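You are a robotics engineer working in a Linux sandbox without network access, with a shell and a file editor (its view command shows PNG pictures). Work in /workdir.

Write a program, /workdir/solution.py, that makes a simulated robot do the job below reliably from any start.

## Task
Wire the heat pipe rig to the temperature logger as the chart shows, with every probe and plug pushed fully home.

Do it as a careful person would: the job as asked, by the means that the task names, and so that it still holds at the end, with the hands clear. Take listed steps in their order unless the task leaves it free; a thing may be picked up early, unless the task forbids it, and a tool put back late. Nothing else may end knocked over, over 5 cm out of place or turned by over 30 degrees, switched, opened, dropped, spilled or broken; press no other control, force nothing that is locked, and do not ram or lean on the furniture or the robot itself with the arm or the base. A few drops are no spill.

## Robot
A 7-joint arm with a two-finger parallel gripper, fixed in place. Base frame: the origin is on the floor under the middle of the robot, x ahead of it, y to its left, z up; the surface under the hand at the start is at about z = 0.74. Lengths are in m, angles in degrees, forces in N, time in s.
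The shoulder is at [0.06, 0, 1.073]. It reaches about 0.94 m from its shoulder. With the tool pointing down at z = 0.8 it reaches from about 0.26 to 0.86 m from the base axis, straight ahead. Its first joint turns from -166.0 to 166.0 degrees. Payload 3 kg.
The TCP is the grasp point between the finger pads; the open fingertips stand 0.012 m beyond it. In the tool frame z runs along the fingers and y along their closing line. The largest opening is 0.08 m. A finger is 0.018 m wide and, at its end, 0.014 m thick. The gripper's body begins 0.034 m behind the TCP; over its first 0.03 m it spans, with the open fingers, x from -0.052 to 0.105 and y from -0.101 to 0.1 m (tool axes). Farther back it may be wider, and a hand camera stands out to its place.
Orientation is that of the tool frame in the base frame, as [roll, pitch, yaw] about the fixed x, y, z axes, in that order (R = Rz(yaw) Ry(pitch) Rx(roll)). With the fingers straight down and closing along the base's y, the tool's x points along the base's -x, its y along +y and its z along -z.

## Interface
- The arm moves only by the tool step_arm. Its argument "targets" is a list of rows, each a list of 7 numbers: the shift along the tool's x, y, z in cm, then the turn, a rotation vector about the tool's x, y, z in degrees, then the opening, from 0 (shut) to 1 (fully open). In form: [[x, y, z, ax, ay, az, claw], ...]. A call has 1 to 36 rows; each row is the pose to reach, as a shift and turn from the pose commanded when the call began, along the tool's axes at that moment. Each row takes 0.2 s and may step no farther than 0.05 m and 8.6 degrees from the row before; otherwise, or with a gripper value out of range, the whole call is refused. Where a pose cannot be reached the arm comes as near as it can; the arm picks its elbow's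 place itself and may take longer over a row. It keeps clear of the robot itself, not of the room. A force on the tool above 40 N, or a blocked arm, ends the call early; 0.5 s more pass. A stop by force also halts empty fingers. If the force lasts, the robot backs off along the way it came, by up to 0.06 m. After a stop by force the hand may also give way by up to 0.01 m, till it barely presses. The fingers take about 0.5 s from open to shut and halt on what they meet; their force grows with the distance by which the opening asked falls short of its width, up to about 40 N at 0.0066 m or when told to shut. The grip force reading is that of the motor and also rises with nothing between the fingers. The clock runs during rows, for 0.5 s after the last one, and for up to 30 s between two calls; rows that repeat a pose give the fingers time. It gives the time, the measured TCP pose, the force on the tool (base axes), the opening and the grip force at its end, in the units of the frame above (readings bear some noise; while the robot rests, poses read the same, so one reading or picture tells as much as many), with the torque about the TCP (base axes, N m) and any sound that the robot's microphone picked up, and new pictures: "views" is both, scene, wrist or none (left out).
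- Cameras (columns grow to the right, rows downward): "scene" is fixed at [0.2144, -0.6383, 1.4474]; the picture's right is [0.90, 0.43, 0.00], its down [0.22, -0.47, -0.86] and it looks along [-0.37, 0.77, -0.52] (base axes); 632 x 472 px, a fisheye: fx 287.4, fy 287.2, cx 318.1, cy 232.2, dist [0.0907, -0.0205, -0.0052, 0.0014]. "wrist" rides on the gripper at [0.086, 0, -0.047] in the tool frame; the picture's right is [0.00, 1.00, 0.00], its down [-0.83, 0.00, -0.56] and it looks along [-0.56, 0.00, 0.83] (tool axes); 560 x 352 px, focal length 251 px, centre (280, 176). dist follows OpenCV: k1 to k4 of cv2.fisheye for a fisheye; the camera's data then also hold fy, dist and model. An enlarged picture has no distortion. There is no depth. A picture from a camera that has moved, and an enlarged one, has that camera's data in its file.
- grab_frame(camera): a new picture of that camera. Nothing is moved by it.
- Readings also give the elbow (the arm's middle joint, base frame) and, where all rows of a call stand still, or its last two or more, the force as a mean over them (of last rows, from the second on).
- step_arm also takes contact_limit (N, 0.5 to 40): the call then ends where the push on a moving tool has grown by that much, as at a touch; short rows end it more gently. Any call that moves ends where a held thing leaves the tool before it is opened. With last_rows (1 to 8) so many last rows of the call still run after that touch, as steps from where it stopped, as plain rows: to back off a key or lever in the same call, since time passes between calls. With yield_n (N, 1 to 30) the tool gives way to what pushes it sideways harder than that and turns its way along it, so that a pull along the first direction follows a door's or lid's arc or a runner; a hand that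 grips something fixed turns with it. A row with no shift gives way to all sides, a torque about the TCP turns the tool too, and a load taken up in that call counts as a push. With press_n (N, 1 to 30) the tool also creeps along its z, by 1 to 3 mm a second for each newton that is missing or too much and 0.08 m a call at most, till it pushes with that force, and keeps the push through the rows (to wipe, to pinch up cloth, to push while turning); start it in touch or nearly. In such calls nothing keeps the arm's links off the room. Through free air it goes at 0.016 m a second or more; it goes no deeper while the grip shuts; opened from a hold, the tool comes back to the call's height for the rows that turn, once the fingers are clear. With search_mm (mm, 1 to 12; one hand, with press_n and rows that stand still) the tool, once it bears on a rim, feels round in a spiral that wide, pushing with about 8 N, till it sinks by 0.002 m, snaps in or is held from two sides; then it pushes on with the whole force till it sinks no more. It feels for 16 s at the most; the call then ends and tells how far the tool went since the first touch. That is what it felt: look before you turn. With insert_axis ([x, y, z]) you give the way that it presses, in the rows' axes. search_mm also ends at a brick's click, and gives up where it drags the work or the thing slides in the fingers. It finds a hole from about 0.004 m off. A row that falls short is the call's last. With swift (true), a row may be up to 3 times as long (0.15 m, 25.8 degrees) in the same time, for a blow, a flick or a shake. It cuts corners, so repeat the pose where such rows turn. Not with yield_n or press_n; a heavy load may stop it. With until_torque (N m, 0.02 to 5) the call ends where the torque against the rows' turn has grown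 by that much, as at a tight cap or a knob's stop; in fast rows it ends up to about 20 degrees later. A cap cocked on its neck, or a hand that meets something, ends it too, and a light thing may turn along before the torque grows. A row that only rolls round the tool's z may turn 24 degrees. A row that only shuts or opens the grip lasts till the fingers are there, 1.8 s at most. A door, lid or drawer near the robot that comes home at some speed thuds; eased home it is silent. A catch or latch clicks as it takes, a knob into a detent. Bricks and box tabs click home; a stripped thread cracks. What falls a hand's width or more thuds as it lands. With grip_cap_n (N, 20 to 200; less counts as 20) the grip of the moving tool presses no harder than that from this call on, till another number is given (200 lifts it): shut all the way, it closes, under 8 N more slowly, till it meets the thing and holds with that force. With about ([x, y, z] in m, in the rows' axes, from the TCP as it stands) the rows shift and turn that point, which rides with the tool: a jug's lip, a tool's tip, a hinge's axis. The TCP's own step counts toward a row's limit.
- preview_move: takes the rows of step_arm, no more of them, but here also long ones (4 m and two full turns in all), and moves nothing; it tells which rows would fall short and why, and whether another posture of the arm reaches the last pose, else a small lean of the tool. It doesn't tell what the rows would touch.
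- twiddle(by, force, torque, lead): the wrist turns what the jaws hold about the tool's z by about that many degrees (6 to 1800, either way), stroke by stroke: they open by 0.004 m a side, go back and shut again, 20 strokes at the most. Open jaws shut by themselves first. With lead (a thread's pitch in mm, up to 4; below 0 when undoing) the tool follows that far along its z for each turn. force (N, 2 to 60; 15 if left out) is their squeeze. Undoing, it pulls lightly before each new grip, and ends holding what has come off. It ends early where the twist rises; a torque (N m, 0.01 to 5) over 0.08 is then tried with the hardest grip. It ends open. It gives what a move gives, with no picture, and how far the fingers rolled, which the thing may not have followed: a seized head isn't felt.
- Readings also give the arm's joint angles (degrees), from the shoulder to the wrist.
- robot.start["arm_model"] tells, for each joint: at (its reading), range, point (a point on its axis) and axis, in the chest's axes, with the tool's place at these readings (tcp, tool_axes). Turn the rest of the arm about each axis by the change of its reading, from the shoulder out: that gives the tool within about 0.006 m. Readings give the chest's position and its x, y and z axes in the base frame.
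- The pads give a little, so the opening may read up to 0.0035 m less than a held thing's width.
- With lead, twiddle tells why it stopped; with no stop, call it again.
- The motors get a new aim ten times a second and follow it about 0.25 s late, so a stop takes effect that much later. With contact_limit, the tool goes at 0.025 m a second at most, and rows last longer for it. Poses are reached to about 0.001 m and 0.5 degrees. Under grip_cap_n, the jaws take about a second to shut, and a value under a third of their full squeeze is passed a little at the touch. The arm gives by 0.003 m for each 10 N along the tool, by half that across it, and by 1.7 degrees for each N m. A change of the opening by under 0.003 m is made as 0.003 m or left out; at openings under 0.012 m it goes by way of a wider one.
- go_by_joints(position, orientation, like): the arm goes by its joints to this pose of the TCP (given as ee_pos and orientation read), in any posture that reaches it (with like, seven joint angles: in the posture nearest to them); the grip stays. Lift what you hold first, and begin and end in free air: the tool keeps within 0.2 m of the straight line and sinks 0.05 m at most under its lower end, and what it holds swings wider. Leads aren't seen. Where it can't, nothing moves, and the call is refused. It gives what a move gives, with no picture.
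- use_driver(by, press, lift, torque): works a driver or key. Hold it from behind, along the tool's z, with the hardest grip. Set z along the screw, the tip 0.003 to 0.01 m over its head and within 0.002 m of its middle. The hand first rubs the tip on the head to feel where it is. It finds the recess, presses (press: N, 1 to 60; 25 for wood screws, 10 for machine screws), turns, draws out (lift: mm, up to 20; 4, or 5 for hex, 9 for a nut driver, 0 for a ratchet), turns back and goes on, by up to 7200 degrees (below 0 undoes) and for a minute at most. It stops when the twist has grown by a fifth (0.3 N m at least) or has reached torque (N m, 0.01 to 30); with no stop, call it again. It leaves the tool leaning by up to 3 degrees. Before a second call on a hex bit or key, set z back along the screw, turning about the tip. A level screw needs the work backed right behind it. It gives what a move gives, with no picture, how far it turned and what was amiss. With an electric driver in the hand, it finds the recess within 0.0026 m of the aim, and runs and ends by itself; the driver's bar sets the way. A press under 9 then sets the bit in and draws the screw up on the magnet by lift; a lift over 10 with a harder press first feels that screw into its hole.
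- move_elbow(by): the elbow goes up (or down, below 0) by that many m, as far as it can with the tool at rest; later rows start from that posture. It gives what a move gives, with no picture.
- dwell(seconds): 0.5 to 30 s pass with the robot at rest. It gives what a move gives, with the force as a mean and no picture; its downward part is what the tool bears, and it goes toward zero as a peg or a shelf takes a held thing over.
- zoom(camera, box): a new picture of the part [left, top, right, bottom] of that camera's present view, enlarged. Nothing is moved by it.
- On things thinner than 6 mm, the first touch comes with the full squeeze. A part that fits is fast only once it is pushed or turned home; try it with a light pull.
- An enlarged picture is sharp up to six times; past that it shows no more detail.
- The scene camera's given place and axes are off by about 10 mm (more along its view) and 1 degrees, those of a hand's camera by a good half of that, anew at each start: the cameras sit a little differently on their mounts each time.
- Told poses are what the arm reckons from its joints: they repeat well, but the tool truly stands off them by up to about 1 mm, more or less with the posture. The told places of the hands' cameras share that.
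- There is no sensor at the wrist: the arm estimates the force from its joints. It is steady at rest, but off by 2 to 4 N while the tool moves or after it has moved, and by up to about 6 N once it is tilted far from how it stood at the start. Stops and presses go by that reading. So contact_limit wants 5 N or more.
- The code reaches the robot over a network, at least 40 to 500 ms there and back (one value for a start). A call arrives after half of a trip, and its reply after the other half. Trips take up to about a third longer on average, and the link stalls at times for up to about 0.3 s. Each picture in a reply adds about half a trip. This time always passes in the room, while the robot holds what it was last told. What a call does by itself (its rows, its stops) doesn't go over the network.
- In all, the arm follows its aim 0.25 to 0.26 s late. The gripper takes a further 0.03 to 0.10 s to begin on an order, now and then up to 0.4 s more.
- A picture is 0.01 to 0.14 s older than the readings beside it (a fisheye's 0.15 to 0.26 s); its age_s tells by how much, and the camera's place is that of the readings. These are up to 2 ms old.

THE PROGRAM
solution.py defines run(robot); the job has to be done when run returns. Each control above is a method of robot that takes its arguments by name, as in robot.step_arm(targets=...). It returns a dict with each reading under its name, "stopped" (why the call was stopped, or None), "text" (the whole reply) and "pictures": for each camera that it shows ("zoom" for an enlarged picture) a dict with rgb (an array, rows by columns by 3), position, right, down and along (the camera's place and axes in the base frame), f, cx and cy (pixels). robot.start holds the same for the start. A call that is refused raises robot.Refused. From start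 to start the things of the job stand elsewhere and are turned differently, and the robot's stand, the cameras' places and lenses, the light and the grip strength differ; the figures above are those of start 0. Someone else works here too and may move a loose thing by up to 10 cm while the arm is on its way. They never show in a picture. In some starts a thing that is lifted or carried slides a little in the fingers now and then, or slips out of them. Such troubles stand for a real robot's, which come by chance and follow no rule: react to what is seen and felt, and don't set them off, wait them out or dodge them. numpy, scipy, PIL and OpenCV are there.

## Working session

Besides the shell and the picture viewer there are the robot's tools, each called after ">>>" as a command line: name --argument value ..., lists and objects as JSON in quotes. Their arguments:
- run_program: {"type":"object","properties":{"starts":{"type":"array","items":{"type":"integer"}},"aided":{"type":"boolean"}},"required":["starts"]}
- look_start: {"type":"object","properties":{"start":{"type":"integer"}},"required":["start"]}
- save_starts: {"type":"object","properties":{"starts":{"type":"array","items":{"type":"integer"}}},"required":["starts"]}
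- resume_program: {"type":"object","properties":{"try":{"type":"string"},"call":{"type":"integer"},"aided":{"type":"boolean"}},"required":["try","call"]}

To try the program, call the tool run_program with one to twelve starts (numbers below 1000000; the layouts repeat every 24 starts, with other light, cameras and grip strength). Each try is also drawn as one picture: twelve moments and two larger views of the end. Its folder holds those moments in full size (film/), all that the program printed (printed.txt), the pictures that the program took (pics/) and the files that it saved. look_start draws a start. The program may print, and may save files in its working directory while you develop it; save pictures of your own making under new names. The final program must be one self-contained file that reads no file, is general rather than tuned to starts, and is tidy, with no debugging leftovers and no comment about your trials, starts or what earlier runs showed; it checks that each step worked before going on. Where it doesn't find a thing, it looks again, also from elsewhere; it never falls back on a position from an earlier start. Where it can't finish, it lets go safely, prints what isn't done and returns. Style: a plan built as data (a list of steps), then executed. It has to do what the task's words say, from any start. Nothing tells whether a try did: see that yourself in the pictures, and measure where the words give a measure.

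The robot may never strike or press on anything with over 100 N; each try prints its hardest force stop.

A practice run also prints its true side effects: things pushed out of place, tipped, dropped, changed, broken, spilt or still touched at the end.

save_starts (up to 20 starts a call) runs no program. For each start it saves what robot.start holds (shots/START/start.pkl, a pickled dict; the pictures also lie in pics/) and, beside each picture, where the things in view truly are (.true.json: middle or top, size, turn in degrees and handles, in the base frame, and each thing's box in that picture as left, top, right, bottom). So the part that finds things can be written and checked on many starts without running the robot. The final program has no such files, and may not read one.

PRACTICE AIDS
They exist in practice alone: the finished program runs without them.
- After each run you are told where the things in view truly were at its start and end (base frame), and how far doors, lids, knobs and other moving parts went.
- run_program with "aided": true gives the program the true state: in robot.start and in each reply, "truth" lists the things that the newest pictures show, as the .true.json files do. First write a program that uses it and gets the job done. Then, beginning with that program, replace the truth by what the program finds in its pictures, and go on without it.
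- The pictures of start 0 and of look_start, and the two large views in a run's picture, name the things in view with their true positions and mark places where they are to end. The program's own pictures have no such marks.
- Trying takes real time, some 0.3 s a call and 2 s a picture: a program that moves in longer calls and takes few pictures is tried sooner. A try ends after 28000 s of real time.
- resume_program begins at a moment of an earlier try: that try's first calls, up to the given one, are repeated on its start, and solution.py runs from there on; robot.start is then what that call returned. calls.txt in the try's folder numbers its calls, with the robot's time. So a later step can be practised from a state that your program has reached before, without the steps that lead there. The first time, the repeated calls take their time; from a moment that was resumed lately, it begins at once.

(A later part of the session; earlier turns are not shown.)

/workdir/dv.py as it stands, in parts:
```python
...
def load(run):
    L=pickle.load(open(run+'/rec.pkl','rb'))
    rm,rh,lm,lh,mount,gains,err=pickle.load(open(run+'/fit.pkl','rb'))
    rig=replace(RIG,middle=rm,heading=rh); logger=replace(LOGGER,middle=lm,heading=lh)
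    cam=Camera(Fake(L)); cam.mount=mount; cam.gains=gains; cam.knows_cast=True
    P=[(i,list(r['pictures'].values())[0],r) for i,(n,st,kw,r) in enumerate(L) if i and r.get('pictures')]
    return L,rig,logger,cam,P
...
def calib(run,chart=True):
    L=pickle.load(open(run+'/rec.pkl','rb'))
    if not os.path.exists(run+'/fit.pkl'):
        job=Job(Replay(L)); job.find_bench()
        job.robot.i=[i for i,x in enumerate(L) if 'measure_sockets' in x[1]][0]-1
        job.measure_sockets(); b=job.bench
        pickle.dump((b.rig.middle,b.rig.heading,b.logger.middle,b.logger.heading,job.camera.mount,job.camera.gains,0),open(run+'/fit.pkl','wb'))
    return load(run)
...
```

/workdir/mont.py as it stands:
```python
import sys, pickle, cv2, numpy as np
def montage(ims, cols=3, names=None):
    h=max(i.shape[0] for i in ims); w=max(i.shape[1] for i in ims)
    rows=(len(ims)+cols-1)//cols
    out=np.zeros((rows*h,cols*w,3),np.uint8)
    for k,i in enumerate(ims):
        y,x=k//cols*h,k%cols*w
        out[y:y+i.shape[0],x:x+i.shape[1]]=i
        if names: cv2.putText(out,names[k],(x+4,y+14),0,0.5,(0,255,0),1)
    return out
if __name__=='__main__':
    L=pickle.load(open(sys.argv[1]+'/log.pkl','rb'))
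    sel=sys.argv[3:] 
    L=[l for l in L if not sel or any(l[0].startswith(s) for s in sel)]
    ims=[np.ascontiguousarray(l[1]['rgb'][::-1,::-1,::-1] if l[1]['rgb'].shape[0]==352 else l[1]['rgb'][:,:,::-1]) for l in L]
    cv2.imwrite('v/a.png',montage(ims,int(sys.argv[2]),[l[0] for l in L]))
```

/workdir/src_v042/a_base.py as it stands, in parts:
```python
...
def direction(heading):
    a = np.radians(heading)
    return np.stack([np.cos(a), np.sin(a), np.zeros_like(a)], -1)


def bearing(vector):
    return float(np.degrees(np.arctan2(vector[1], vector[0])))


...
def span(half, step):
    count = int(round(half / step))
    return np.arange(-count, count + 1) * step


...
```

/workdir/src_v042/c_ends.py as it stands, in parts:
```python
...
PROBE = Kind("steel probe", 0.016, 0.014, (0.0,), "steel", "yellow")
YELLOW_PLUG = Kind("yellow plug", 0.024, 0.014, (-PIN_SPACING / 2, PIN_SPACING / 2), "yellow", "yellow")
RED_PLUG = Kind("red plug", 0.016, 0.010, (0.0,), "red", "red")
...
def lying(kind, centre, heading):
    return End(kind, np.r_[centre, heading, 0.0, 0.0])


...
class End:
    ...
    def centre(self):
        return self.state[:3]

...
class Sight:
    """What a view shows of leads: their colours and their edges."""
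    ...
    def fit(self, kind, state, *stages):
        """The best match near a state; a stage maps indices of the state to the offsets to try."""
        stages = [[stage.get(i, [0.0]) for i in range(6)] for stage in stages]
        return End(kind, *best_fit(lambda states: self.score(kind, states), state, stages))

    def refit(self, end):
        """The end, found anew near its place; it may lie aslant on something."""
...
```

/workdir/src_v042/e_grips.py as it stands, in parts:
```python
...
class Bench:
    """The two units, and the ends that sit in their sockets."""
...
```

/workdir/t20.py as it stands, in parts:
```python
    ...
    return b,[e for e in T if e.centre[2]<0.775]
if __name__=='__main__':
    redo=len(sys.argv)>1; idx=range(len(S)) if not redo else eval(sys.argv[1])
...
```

```bash
cd /workdir && head -c 1500 runs/043_start58/printed.txt; echo; cat lg.py sv.py | head -70; python3 il.py 043_start66 SUPPLY | cut -c1-130 | head -50
```

```text
The chart reads: HEATER to SUPPLY, A to CH 2, B to CH 1, C to CH 4, D to CH 3
moved r ; moved r ; HEATER; SUPPLY; -> 2.4 22  -> -0.3 20  -> -1.4 26 S singles 0 [('s', 0.5)]; A; CH 2; B; CH 1; -> -0.4 14 S C; -> 0.9 15 S CH 4; Trying again: the yellow plug did not go home in CH 4.
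CH 4; -> -1.1 17 S D; Trying again: the yellow plug stood on its narrow side.
covered Trying again: the yellow plug lies out of the hand's reach.
covered Trying again: the yellow plug lies out of the hand's reach.
Trying again: the yellow plug lies out of the hand's reach.
Trying again: the yellow plug stood on its narrow side.
Trying again: there is no free place for the yellow plug.
Trying again: the fingers hold 0 mm instead of 30 mm.
Trying again: the yellow plug lies out of the hand's reach.
Trying again: the yellow plug stood on its narrow side.
moved y ; Trying again: the yellow plug stood on its narrow side.
Trying again: the yellow plug stood on its narrow side.
singles 0 [('y', 0.57)]; Trying again: the yellow plug is not where it was seen.
singles 0 [('y', 0.58)]; Trying again: the yellow plug lies out of the hand's reach.
singles 0 [('y', 0.58)]; covered Trying again: the yellow plug lies out of the hand's reach.
covered Trying again: the yellow plug lies out of the hand's reach.
singles 0 [('y', 0.58)]; moved y ; Could not wire the fifth lead: none of the loose leads could be wired.

Trying again: the yellow plug stood on its narrow side.
Trying again: the yellow plug stood on its narrow
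"""lg.py RUN lo hi : one line per call"""
import sys,pickle,numpy as np
L=pickle.load(open(sys.argv[1]+'/rec.pkl','rb')); lo=int(sys.argv[2]); hi=int(sys.argv[3]) if len(sys.argv)>3 else len(L)
if lo<0: lo+=len(L)
skip=('run','send','go','move','call','look','zoom','look_at','travel','handle','connect')
for i in range(lo,min(hi,len(L))):
    n,st,kw,r=L[i]
    if n in('zoom','grab_frame') and 'panorama' in st and n=='zoom': continue
    s=f"{i} {n[:9]} {'>'.join(x for x in st if x not in skip)[-34:]}"
    if 'ee_pos' in r:
        s+=f" t{r['t']} {r['ee_pos']} {r['orientation']} F{r['contact_force']} w{r['grip_width']}"
        if '-j' in sys.argv: s+=f" J{r['joint angles']}"
        for k in r:
            if k.startswith(('out of','heard','the tool went','mean')): s+=f" | {k[:14]}: {r[k]}"
        if r['stopped']: s+=' | '+r['stopped'][:90]
    print(s)
"""sv.py RUN FITRUN [lo hi cols scale]: the surveys of a run"""
from dv import *
from mont import montage
L=pickle.load(open('runs/'+sys.argv[1]+'/rec.pkl','rb'))
fit='runs/'+sys.argv[2]
if not os.path.exists(fit+'/fit.pkl'): calib(fit)
rm,rh,lm,lh,mount,gains,_=pickle.load(open(fit+'/fit.pkl','rb'))
cam=Camera.__new__(Camera); cam.mount=mount; cam.gains=gains; cam.knows_cast=True
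lo,hi,cols,sc=(list(map(float,sys.argv[3:]))+[0,99,2,0.6][len(sys.argv)-3:])
ks=[i for i,x in enumerate(L) if x[0]=='grab_frame' and 'panorama' in x[1]][int(lo):int(hi)]
ims=[cv2.resize(u8(pano(cam,L,k)[0].rgb[::-1,::-1][200:920,230:1680])[:,:,::-1],None,fx=sc,fy=sc,interpolation=cv2.INTER_AREA) for k in ks]
cv2.imwrite('v/a.png',montage(ims,int(cols),[str(k) for k in ks]))
== SUPPLY grip 39.8
233  t 363.8 [-20.8  -0.2  11.6] rpy 0.2 23.1 -0.0 F [-0.  1.  1.] w 0.015  
234 feel_for_hole t 374.8 [ 1.2  0.  13. ] rpy 0.3 20.9 -0.1 F [-2.  0.  0.] w 0.015  10: it sank and bears again, or is held from
235 push t 376.6 [ 1.4 -0.  12.7] rpy 0.0 22.0 -0.1 F [-27.  -1.   3.] w 0.015  
236 push t 377.6 [ 1.5 -0.1 12.7] rpy 0.0 22.0 -0.1 F [-30.   1.   4.] w 0.015  
237 push t 378.6 [ 1.8 -0.  13.3] rpy -0.1 19.2 -0.2 F [-26.   1.   2.] w 0.015  
238 push t 379.6 [ 1.4 -0.1 12. ] rpy -0.5 25.0 -0.4 F [-31.   0.   3.] w 0.015  
239 push t 380.9 [ 2.5 -0.3 13.9] rpy 0.0 16.0 -0.1 F [-25.  -1.   1.] w 0.015  
240 push t 382.1 [ 1.1 -0.  11.4] rpy -0.4 26.6 -0.4 F [-33.   1.   5.] w 0.015  
241 push t 383.1 [ 1.4 -0.3 12.2] rpy -0.3 22.3 -0.3 F [-28.  -1.   2.] w 0.015  
242 push t 384.1 [ 1.2 -0.3 12.1] rpy -0.1 23.0 -0.2 F [-5. -1.  1.] w 0.015  
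243 is_caught t 385.6 [ 1.1 -0.2 12. ] rpy -0.1 23.2 -0.2 F [-1. -2. -1.] w 0.015  4: the force on the tool changed by as much a
244 push_from_behind>grip t 386.9 [ 1.2 -0.1 12. ] rpy 0.1 23.1 -0.0 F [-3. -2.  1.] w 0.0243  
245 push_from_behind t 388.9 [-30.8   0.    4.2] rpy 0.0 23.1 0.1 F [ 0. -0.  1.] w 0.0241  
246 push_from_behind>grip t 390.3 [-30.8  -0.1   4.2] rpy 0.0 23.1 0.1 F [ 0. -1.  1.] w 0.015  
247 push_from_behind>push t 392.3 [-25.1   0.2   4.8] rpy -0.2 22.3 -0.2 F [-18.  -3.   2.] w 0.015 snap 
248 push_from_behind>push t 393.7 [-23.5  -0.3   5.1] rpy -0.3 22.3 -0.2 F [-31.  -1.   6.] w 0.0152  
249 push_from_behind>push t 394.7 [-23.6  -0.4   5. ] rpy -0.2 22.7 0.1 F [-5.  0.  2.] w 0.0152  
250 push_from_behind t 395.9 [-27.5  -0.    5. ] rpy 0.0 23.0 0.2 F [10. -3.  0.] w 0.0152  
```

View /workdir/runs/043_start58/film.png

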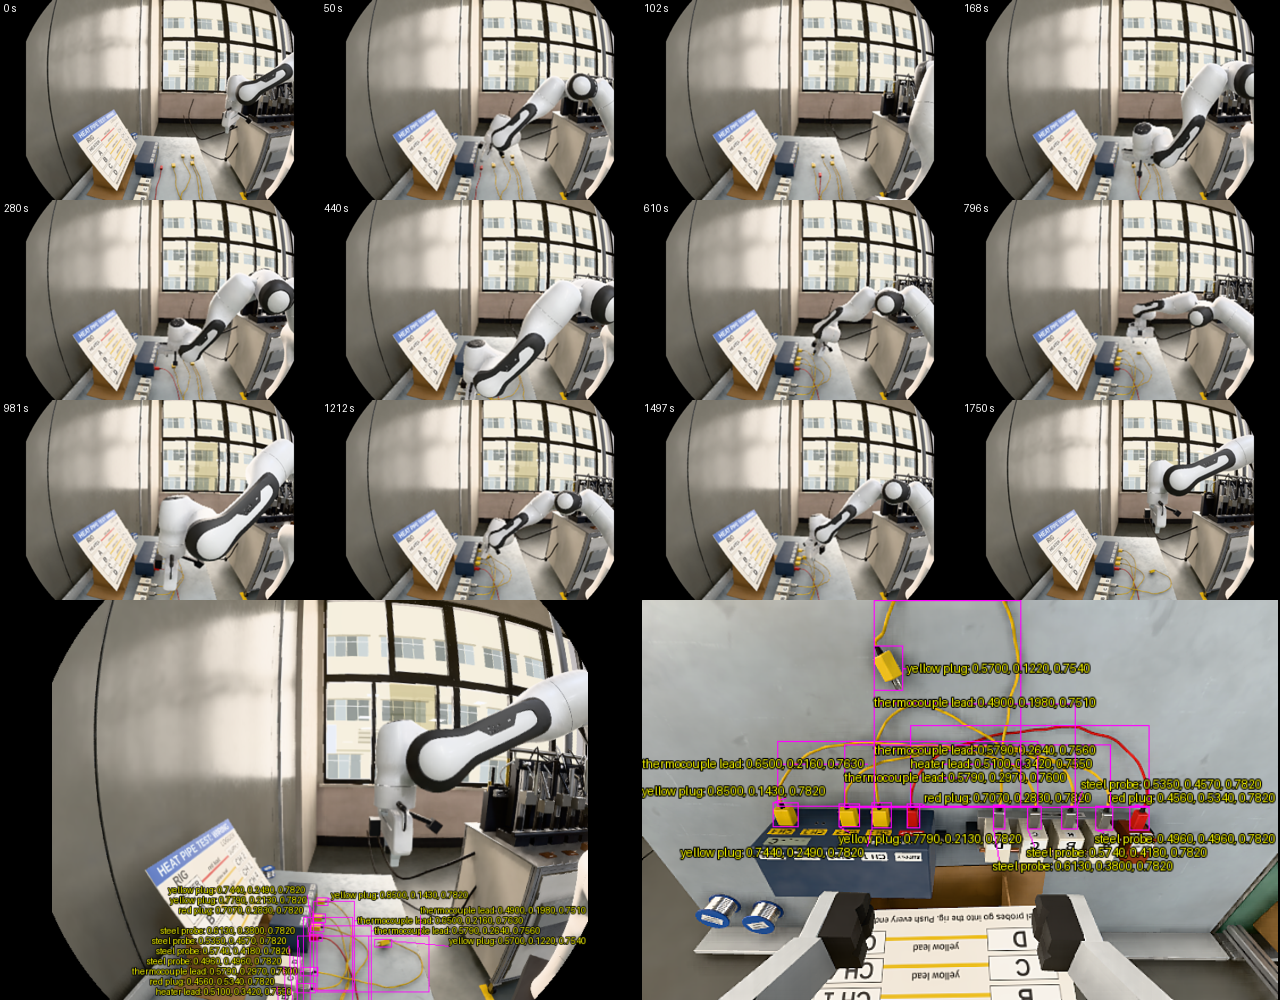

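```bash
cd /workdir && python3 sv.py 043_start58 043_start58 9 25 4 0.27 && python3 - <<'EOF'
import pickle,numpy as np
L=pickle.load(open('runs/043_start58/rec.pkl','rb'))
print([i for i,x in enumerate(L) if x[0]=='grab_frame' and 'panorama' in x[1]])
for i,x in enumerate(L):
    r=x[3]
    if 'contact_force' in r and r.get('stopped') and 'limit' in r['stopped']: print(i,x[1][-4:],r['stopped'][:100],r['ee_pos'])
EOF
```

```text
[23, 42, 60, 68, 89, 117, 139, 163, 185, 210, 232, 257, 280, 301, 319, 331, 343, 351, 369, 387, 403, 411, 429, 447, 465, 483, 495, 503, 515, 527, 559, 578, 596, 614, 629, 647, 687, 713, 734, 749, 769, 808, 824, 842, 857, 876, 904, 922]
730 ['close_on', 'grip', 'send', 'step'] stopped in row 1: the force on the tool passed its limit at 40 N (the readings are from after the st [0.6931, 0.0803, 0.7679]
895 ['push', 'go', 'send', 'step'] stopped in row 3: the force on the tool passed its limit at 61 N (the readings are from after the st [0.8142, 0.1788, 0.7985]
```

View /workdir/v/a.png

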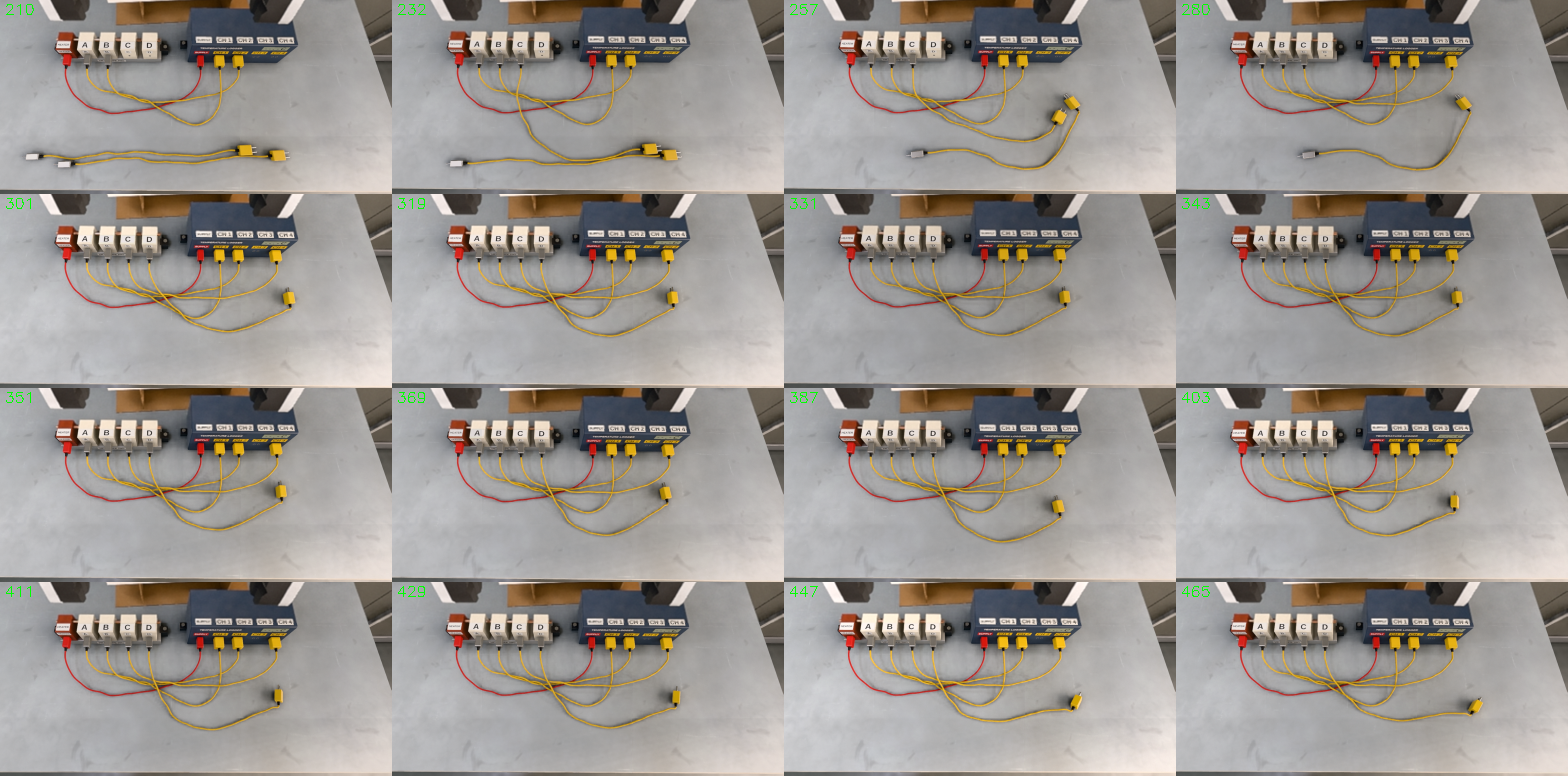

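```bash
cd /workdir && cat dv.py mont.py | head -70; cat > cl.py <<'EOF'
"""cl.py RUN lo hi cols scale: close looks"""
from dv import *
from mont import montage
L=pickle.load(open('runs/'+sys.argv[1]+'/rec.pkl','rb'))
lo,hi,cols,sc=map(float,sys.argv[2:6])
ks=[i for i,x in enumerate(L) if x[0]=='zoom' and 'look_closely' in x[1] and lo<=i<hi]
ims=[cv2.resize(L[k][3]['pictures']['zoom']['rgb'][::-1,::-1,::-1],None,fx=sc,fy=sc,interpolation=cv2.INTER_AREA) for k in ks]
print(ks, ims[0].shape)
cv2.imwrite('v/a.png',montage(ims,int(cols),[str(k) for k in ks]))
EOF
python3 cl.py 043_start58 230 950 6 0.42
```

```text
import pickle, numpy as np, cv2, sys, glob
src=''.join(open(f).read() for f in sorted(glob.glob('src/[a-y]_*.py')) )
exec(src)
class Fake:
    def __init__(s,L): s.start=L[0][3]
def load(run):
    L=pickle.load(open(run+'/rec.pkl','rb'))
    rm,rh,lm,lh,mount,gains,err=pickle.load(open(run+'/fit.pkl','rb'))
    rig=replace(RIG,middle=rm,heading=rh); logger=replace(LOGGER,middle=lm,heading=lh)
    cam=Camera(Fake(L)); cam.mount=mount; cam.gains=gains; cam.knows_cast=True
    P=[(i,list(r['pictures'].values())[0],r) for i,(n,st,kw,r) in enumerate(L) if i and r.get('pictures')]
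    return L,rig,logger,cam,P
def save(name,rgb): cv2.imwrite(name,np.clip(rgb,0,255).astype(np.uint8)[:,:,::-1])
KIND={'steel probe':PROBE,'yellow plug':YELLOW_PLUG,'red plug':RED_PLUG}
def true_ends(truth):
    out=[]
    for t in truth:
        if t['name'] in KIND:
            k=KIND[t['name']]; h=t['yaw']+90
            out.append(End(k,np.r_[np.array(t['centre'])-direction(h)*(0 if k is RED_PLUG else 0.002),h,0,0]))
    return out
def draw_end(img,view,e,col=(0,255,0),sc=1):
    half=np.array([BODY_LENGTH,e.kind.width,BODY_HEIGHT])/2
    p=(view.project(e.points(CORNERS*half))+0.5)*sc-0.5
    for a,b in EDGES: cv2.line(img,tuple(np.round(p[a]*16).astype(int)),tuple(np.round(p[b]*16).astype(int)),col,1,cv2.LINE_AA,4)
    q=(view.project(e.boot)+0.5)*sc-0.5; cv2.circle(img,tuple(np.round(q).astype(int)),2,col,-1)
def u8(rgb): return np.ascontiguousarray(np.clip(rgb,0,255).astype(np.uint8))
def survey9(s):
    L,rig,logger,cam,P=load(f'runs/009_start{s}')
    k=[j for j,(i,p,r) in enumerate(P) if L[i][0]=='grab_frame'][-1]
    whole=cam.view(P[k][1]); times=3
    large=View(cv2.resize(whole.rgb,None,fx=times,fy=times,interpolation=cv2.INTER_CUBIC),whole.position,whole.axes,whole.focal*times,(whole.centre+0.5)*times-0.5)
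    for i,p,r in P[k+1:k+7]: large.paste(cam.view(p))
    return L,rig,logger,cam,P,k,large,true_ends(P[k][2]['truth'])
import os
class Replay:
    class Refused(Exception): pass
    def __init__(s,L): s.L=L; s.i=0; s.start=L[0][3]
    def __getattr__(s,name):
        def call(**kw):
            s.i+=1
            while s.L[s.i][0]!=name: s.i+=1
            return s.L[s.i][3]
        return call
def calib(run,chart=True):
    L=pickle.load(open(run+'/rec.pkl','rb'))
    if not os.path.exists(run+'/fit.pkl'):
        job=Job(Replay(L)); job.find_bench()
        job.robot.i=[i for i,x in enumerate(L) if 'measure_sockets' in x[1]][0]-1
        job.measure_sockets(); b=job.bench
        pickle.dump((b.rig.middle,b.rig.heading,b.logger.middle,b.logger.heading,job.camera.mount,job.camera.gains,0),open(run+'/fit.pkl','wb'))
    return load(run)
def pano(cam,L,i):
    """the panorama whose grab_frame is the last one at or before call i"""
    k=[j for j in range(i+1) if L[j][0]=='grab_frame' and 'panorama' in L[j][1]][-1]
    pic=lambda j:list(L[j][3]['pictures'].values())[0]
    whole=cam.view(pic(k)); times=3
    large=View(cv2.resize(whole.rgb,None,fx=times,fy=times,interpolation=cv2.INTER_CUBIC),whole.position,whole.axes,whole.focal*times,(whole.centre+0.5)*times-0.5)
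    for j in range(k+1,k+7): large.paste(cam.view(pic(j)))
    return large,L[k][3].get('truth')
import sys, pickle, cv2, numpy as np
def montage(ims, cols=3, names=None):
    h=max(i.shape[0] for i in ims); w=max(i.shape[1] for i in ims)
    rows=(len(ims)+cols-1)//cols
    out=np.zeros((rows*h,cols*w,3),np.uint8)
    for k,i in enumerate(ims):
        y,x=k//cols*h,k%cols*w
        out[y:y+i.shape[0],x:x+i.shape[1]]=i
        if names: cv2.putText(out,names[k],(x+4,y+14),0,0.5,(0,255,0),1)
    return out
[241, 265, 288, 309, 327, 339, 359, 377, 396, 419, 437, 455, 473, 491, 511, 523, 535, 568, 586, 604, 637, 655, 695, 721, 723, 727, 757, 759, 777, 832, 865, 884, 912, 930] (148, 235, 3)
```

View /workdir/v/a.png

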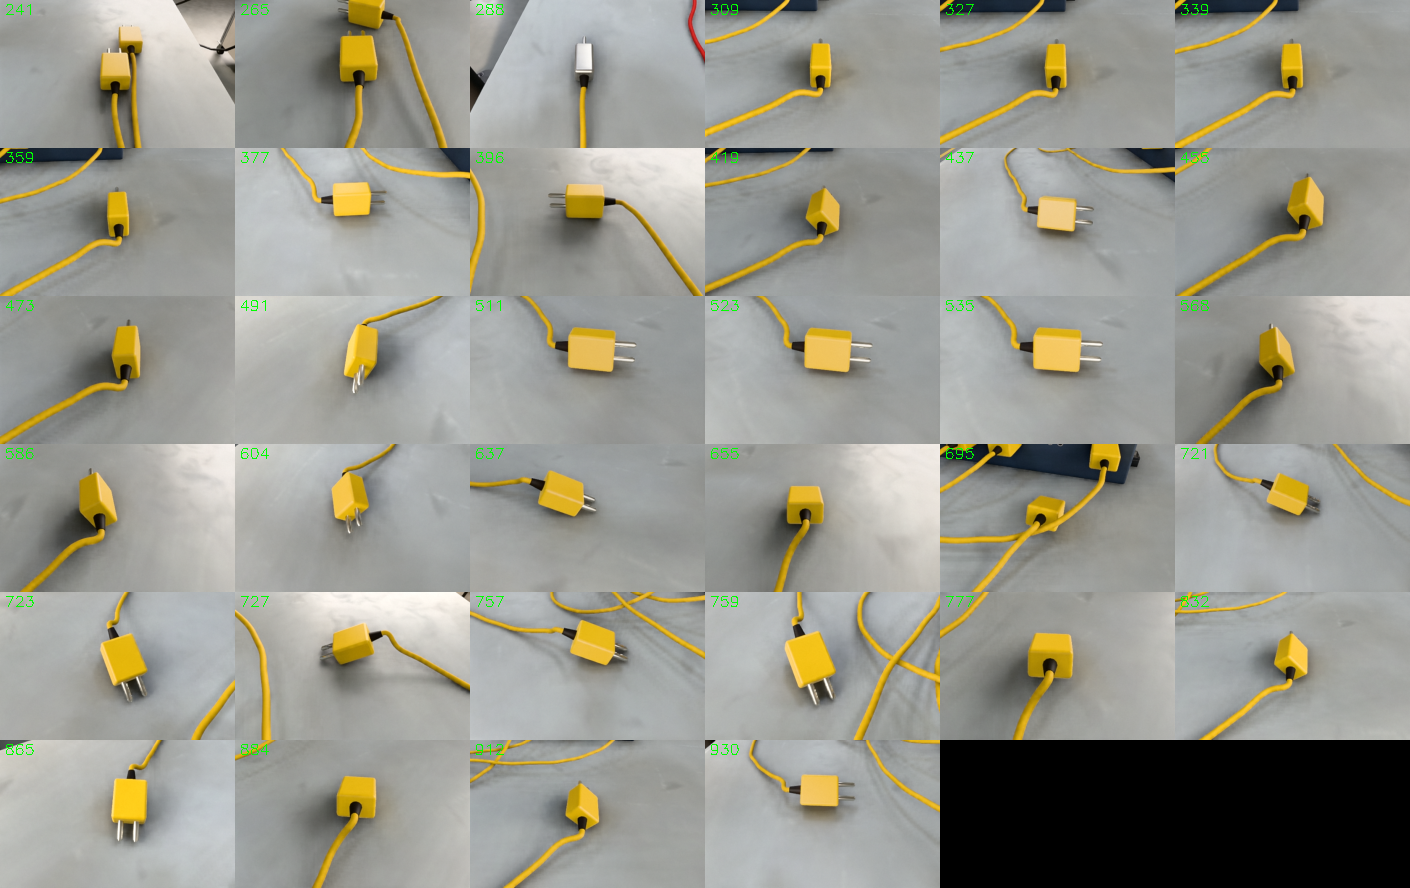

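```bash
cd /workdir && python3 lg.py runs/043_start58 239 257 | cut -c1-210; python3 - <<'EOF'
from dv import *
L,rig,logger,cam,P=calib('runs/043_start58')
a=L[241][3]['pictures']['zoom']['rgb'][::-1,::-1,::-1]; b=L[265][3]['pictures']['zoom']['rgb'][::-1,::-1,::-1]
c=L[777][3]['pictures']['zoom']['rgb'][::-1,::-1,::-1]; d=L[757][3]['pictures']['zoom']['rgb'][::-1,::-1,::-1]
cv2.imwrite('v/a.png',np.vstack([np.hstack([a,b]),np.hstack([c,d])]))
EOF
```

```text
239 step_arm on>carry>pick_up>look_closely>step t460.2 [0.6428, 0.0295, 0.8446] [-179.8, 23.0, 138.2] F[1.0, 3.7, 0.0] w0.0798
240 move_elbo y>pick_up>look_closely>raise_elbow t461.7 [0.6432, 0.0307, 0.8447] [-179.8, 23.0, 138.2] F[0.9, 4.3, -0.4] w0.0798 | out of reach, : row 1
241 zoom work_on>carry>pick_up>look_closely
242 step_arm ork_on>carry>pick_up>close_on>step t465.1 [0.6431, 0.0306, 0.7818] [-179.8, 22.9, 139.1] F[-0.9, 4.4, -0.1] w0.0369
243 step_arm ork_on>carry>pick_up>close_on>step t468.0 [0.6426, 0.0305, 0.7599] [-179.8, 22.9, 139.1] F[-1.2, 3.1, -0.8] w0.0369
244 step_arm n>carry>pick_up>close_on>grip>step t474.3 [0.6426, 0.0305, 0.7599] [-179.8, 22.9, 139.1] F[-1.1, 3.7, -1.5] w0.0251 | mean force: [-1.12, 3.69, -1.29]
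245 step_arm ne_lead>work_on>carry>pick_up>step t476.1 [0.6425, 0.0306, 0.8248] [-179.8, 22.9, 139.1] F[-0.1, 3.0, -1.7] w0.0251
246 step_arm one_lead>work_on>carry>insert>step t479.4 [0.7948, 0.0883, 0.8249] [179.9, 23.1, -135.2] F[-1.1, 1.9, 0.3] w0.0251
247 move_elbo d>work_on>carry>insert>raise_elbow t481.1 [0.7947, 0.0884, 0.8245] [180.0, 23.1, -135.3] F[0.5, 1.6, -1.4] w0.0247 | out of reach, : row 1
248 step_arm one_lead>work_on>carry>insert>step t483.4 [0.8299, 0.121, 0.799] [-179.6, 23.4, -135.4] F[-5.8, -2.0, 6.5] w0.0251
249 step_arm on>carry>insert>feel_for_hole>step t486.2 [0.8347, 0.1278, 0.8053] [-177.6, 22.6, -134.3] F[-2.5, 1.0, 1.9] w0.0247 | mean force: [-7.93, -3.81, 4.98] | the tool went : [0.0045, 0.0064, 0.0065] | s
250 step_arm one_lead>work_on>carry>insert>step t489.1 [0.7949, 0.088, 0.8236] [179.7, 23.0, -135.5] F[-0.8, 4.4, 0.2] w0.0243
251 step_arm re_one_lead>work_on>put_aside>step t491.6 [0.7452, 0.0382, 0.7691] [179.8, 23.0, -135.4] F[-1.4, 1.7, 1.9] w0.0243
252 step_arm re_one_lead>work_on>put_aside>step t493.8 [0.7455, 0.0382, 0.7597] [179.7, 22.9, -135.4] F[-2.0, 2.8, 9.9] w0.0243
253 step_arm work_on>put_aside>let_go>grip>step t495.9 [0.7453, 0.0383, 0.7597] [179.7, 22.9, -135.5] F[0.4, 2.9, 1.0] w0.0334 | mean force: [0.31, 2.77, 1.18]
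254 step_arm lead>work_on>put_aside>let_go>step t497.6 [0.7448, 0.0377, 0.8159] [-179.7, 23.0, -135.3] F[1.0, 2.9, -1.6] w0.0334
255 step_arm wire_one_lead>survey>step t501.3 [0.5223, 0.2296, 1.2049] [-180.0, -16.1, -135.0] F[1.7, 1.6, 1.4] w0.0794 | mean force: [0.82, 2.07, 0.39]
256 go_by_joi _one_lead>survey>straighten>unwind t503.4 [0.5217, 0.23, 1.2035] [-180.0, -16.1, -135.0] F[0.6, 2.4, 0.4] w0.0794
```

View /workdir/v/a.png

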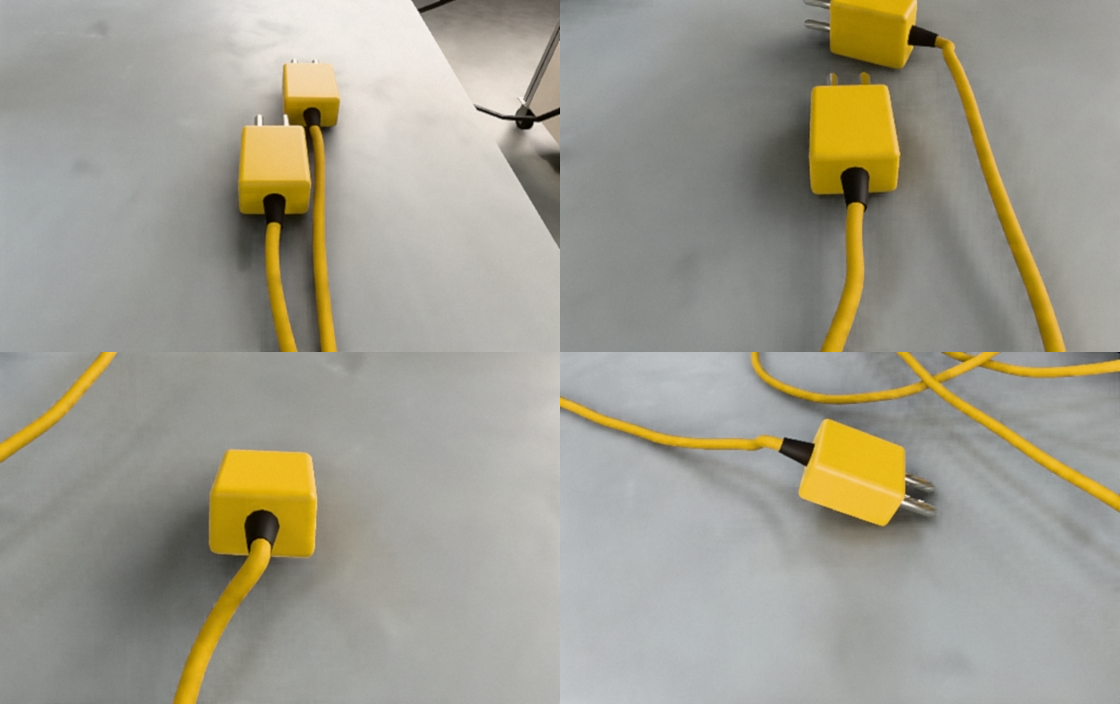

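```bash
cd /workdir && cat > gw.py <<'EOF'
import pickle,glob,numpy as np,collections
rows=[]
for f in sorted(glob.glob('runs/0[234]*/rec.pkl')):
    run=f.split('/')[1]
    if int(run[:3])<26: continue
    try: L=pickle.load(open(f,'rb'))
    except Exception: continue
    if len(L)<200: continue
    for i,(n,st,kw,r) in enumerate(L):
        if 'feel_for_hole' in st and 'search_mm' in kw:
            g=max(j for j in range(i) if 'close_on' in L[j][1] and 'grip' in L[j][1])
            j=i; snap=False; first=None
            while j<len(L) and 'insert' in L[j][1]:
                if 'snap' in str(L[j][3].get('heard')) and not snap: snap=True; first=j-i
                j+=1
            w=L[g][3]['grip_width']*1000; nominal=24 if w>20 else 16
            rows.append((run,i,nominal,round(w-nominal,1),round(L[g+1][3]['grip_width']*1000-nominal,1),round(L[i-1][3]['grip_width']*1000-nominal,1),round(L[g][3]['grasp_force']),first))
pickle.dump(rows,open('gw.pkl','wb'))
c=collections.Counter((r[3],r[7] is not None) for r in rows)
for w in sorted({k[0] for k in c}): print(w,'ok',c[w,True],'fail',c[w,False])
for r in rows:
    if r[3]>-0.4 or r[7] is None or r[7]>2: print(r)
EOF
python3 gw.py
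```

```text
-1.2 ok 3 fail 0
-1.0 ok 17 fail 1
-0.9 ok 25 fail 0
-0.8 ok 141 fail 2
-0.7 ok 35 fail 5
-0.6 ok 91 fail 1
-0.5 ok 19 fail 0
-0.4 ok 22 fail 2
-0.1 ok 2 fail 2
0.0 ok 1 fail 0
0.1 ok 0 fail 1
0.8 ok 1 fail 0
1.1 ok 0 fail 1
('026_start46', 284, 24, -0.8, -0.8, -0.8, 41, 6)
('027_start27', 88, 16, -0.1, -0.1, -0.1, 36, 6)
('027_start44', 189, 16, -0.8, -0.8, -0.8, 33, None)
('027_start95', 254, 24, -1.0, -1.0, -1.0, 37, None)
('030_start32', 314, 24, -0.7, -0.7, -0.7, 31, None)
('031_start38', 107, 24, 0.0, 0.0, 0.0, 35, 1)
('031_start49', 106, 24, -0.7, -0.7, -0.7, 34, None)
('031_start49', 203, 16, -0.7, -0.7, -0.7, 34, None)
('031_start49', 288, 16, -0.8, -0.8, -0.8, 34, None)
('031_start49', 337, 16, 0.1, 0.1, 0.1, 34, None)
('031_start49', 505, 16, -0.7, -0.7, -0.7, 34, None)
('031_start49', 554, 16, -0.7, -0.7, -0.7, 34, None)
('031_start54', 298, 16, -0.6, -0.6, -0.6, 29, None)
('042_start23', 177, 16, 0.8, 0.8, -0.9, 30, 1)
('042_start48', 234, 24, -0.7, -1.0, -0.7, 33, 14)
('042_start73', 283, 16, -0.6, -0.6, -0.6, 31, 3)
('043_start58', 106, 16, -0.8, -0.8, -0.8, 28, 4)
('043_start58', 249, 24, 1.1, 1.1, 1.1, 28, None)
('043_start58', 663, 24, -0.1, -0.1, -0.1, 28, None)
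('043_start58', 702, 24, -0.4, -0.4, -0.4, 28, None)
('043_start58', 785, 24, -0.4, -0.4, -0.4, 28, None)
('043_start58', 891, 24, -0.1, -0.1, -0.1, 28, None)
('043_start63', 144, 24, -0.1, -0.1, -0.7, 38, 0)
('043_start66', 234, 16, -1.0, -1.0, -1.0, 40, 13)
```

```bash
cd /workdir && nproc && cat > pt.py <<'EOF'
"""pitch estimates at the close looks that came before insertions"""
from dv import *
from multiprocessing import Pool
rows=pickle.load(open('gw.pkl','rb'))
PITCHES=[-36,-30,-24,-18,-12,-6,0,6,12,18,24]
def rest(kind,p):
    s,c=np.sin(np.radians(abs(p))),np.cos(np.radians(p))
    return max(0.015*s+0.008*c, (0.0015+(0.015+kind.pin)*s)*(p<0))-0.008
def work(run):
    try: L,rig,logger,cam,P=calib('runs/'+run)
    except Exception as e: return []
    bench=Bench(rig,logger); out=[]
    for r in rows:
        if r[0]!=run: continue
        k=max(j for j in range(r[1]) if L[j][0]=='zoom' and 'look_closely' in L[j][1])
        g=max(j for j in range(r[1]) if 'close_on' in L[j][1] and 'grip' in L[j][1])
        view=cam.view(L[k][3]['pictures']['zoom']); tcp=np.array(L[g][3]['ee_pos'])
        R=Rotation.from_euler('xyz',L[g][3]['orientation'],degrees=True).as_matrix(); h=bearing(R[:,1])-90
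        tilt=np.degrees(np.arctan2(R[:,2]@direction(h),-R[2,2]))
        c=tcp+direction(h)*(tilt/4600+0.002); c[2]=bench.table+0.008
        sight=Sight(view,c,0.3)
        kinds=[YELLOW_PLUG] if r[2]==24 else [PROBE,RED_PLUG]
        end=max((sight.refit(lying(kd,c,h+d)) for kd in kinds for d in (-12,0,12)),key=lambda e:e.score)
        sc=[]
        for p in PITCHES:
            rise=rest(end.kind,p); z=bench.table+0.008+rise
            cc=end.centre+(view.position-end.centre)*(z-end.centre[2])/(view.position-end.centre)[2]
            f=sight.fit(end.kind,[*cc,end.heading,p,0],{0:span(0.005,0.001),1:span(0.005,0.001),3:span(6,3)},{0:span(0.001,0.0005),1:span(0.001,0.0005),2:[0,0.0015,0.003],3:span(3,1),5:span(6,6)})
            sc.append(f.score)
        out.append((run,k,end.kind.name[0],r[7],round(end.score,2),end.state[4],round((end.centre[2]-bench.table-0.008)*1000),np.array(sc)))
    return out
if __name__=='__main__':
    with Pool(4) as p: res=sum(p.map(work,sorted({r[0] for r in rows})),[])
    pickle.dump(res,open('pt.pkl','wb'))
    import collections
    print(collections.Counter(PITCHES[np.argmax(r[7])] for r in res))
    for r in res:
        b=PITCHES[np.argmax(r[7])]
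        if abs(b)>6 or r[3] is None or r[3]>2: print(*r[:7],b,np.round(r[7]*100).astype(int))
EOF
OMP_NUM_THREADS=1 timeout 560 python3 pt.py
```

```text
2
Counter({0: 337, -6: 18, 6: 9, -18: 3, -12: 2, 24: 1, -24: 1, -30: 1})
026_start46 276 y 6 0.85 0.0 0 0 [39 55 59 62 67 76 85 77 66 61 59]
027_start27 80 r 6 0.65 0.0 0 -12 [51 60 65 73 73 69 66 62 59 58 55]
027_start44 181 r None 0.79 0.0 0 0 [42 62 63 65 73 77 79 79 66 63 64]
027_start95 246 y None 0.91 0.0 0 0 [59 66 67 69 75 84 91 85 74 72 69]
030_start32 217 r 0 0.77 5.0 3 24 [55 66 68 69 70 71 75 77 76 77 78]
030_start32 306 y None 0.85 0.0 0 0 [37 54 59 62 67 75 85 78 67 62 60]
031_start49 98 y None 0.78 0.0 0 0 [59 54 59 61 65 71 78 73 64 60 58]
031_start49 196 s None 0.81 0.0 0 0 [55 57 62 63 70 80 81 75 64 65 64]
031_start49 281 s None 0.75 0.0 0 -6 [59 65 67 67 68 78 76 68 64 63 64]
031_start49 330 s None 0.54 0.0 0 -18 [50 53 59 63 56 55 54 54 53 53 52]
031_start49 498 s None 0.59 0.0 0 -12 [56 58 61 61 66 61 59 56 55 56 55]
031_start49 547 s None 0.67 0.0 0 -6 [47 49 58 63 68 71 67 68 66 63 64]
031_start54 291 s None 0.87 0.0 0 0 [52 63 68 67 73 85 87 77 66 65 63]
042_start48 226 y 14 0.87 0.0 0 0 [51 56 59 63 70 81 87 79 66 61 60]
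042_start73 276 s 3 0.83 0.0 0 0 [59 62 62 62 69 80 84 71 61 62 62]
043_start58 98 r 4 0.79 0.0 0 0 [53 62 63 65 72 74 81 77 66 63 64]
043_start58 241 y None 0.9 0.0 0 0 [59 67 69 71 75 83 90 85 76 72 72]
043_start58 655 y None 0.58 0.0 0 -24 [39 61 72 65 64 62 59 58 56 55 53]
043_start58 695 y None 0.54 0.0 0 -30 [41 63 59 59 57 57 55 53 52 54 55]
043_start58 777 y None 0.56 0.0 0 -18 [41 58 65 69 63 61 57 54 53 52 51]
043_start58 884 y None 0.61 0.0 0 -18 [41 57 75 78 71 66 61 58 56 54 53]
043_start66 226 r 13 0.78 0.0 0 0 [44 59 64 66 73 76 78 76 65 63 62]
```

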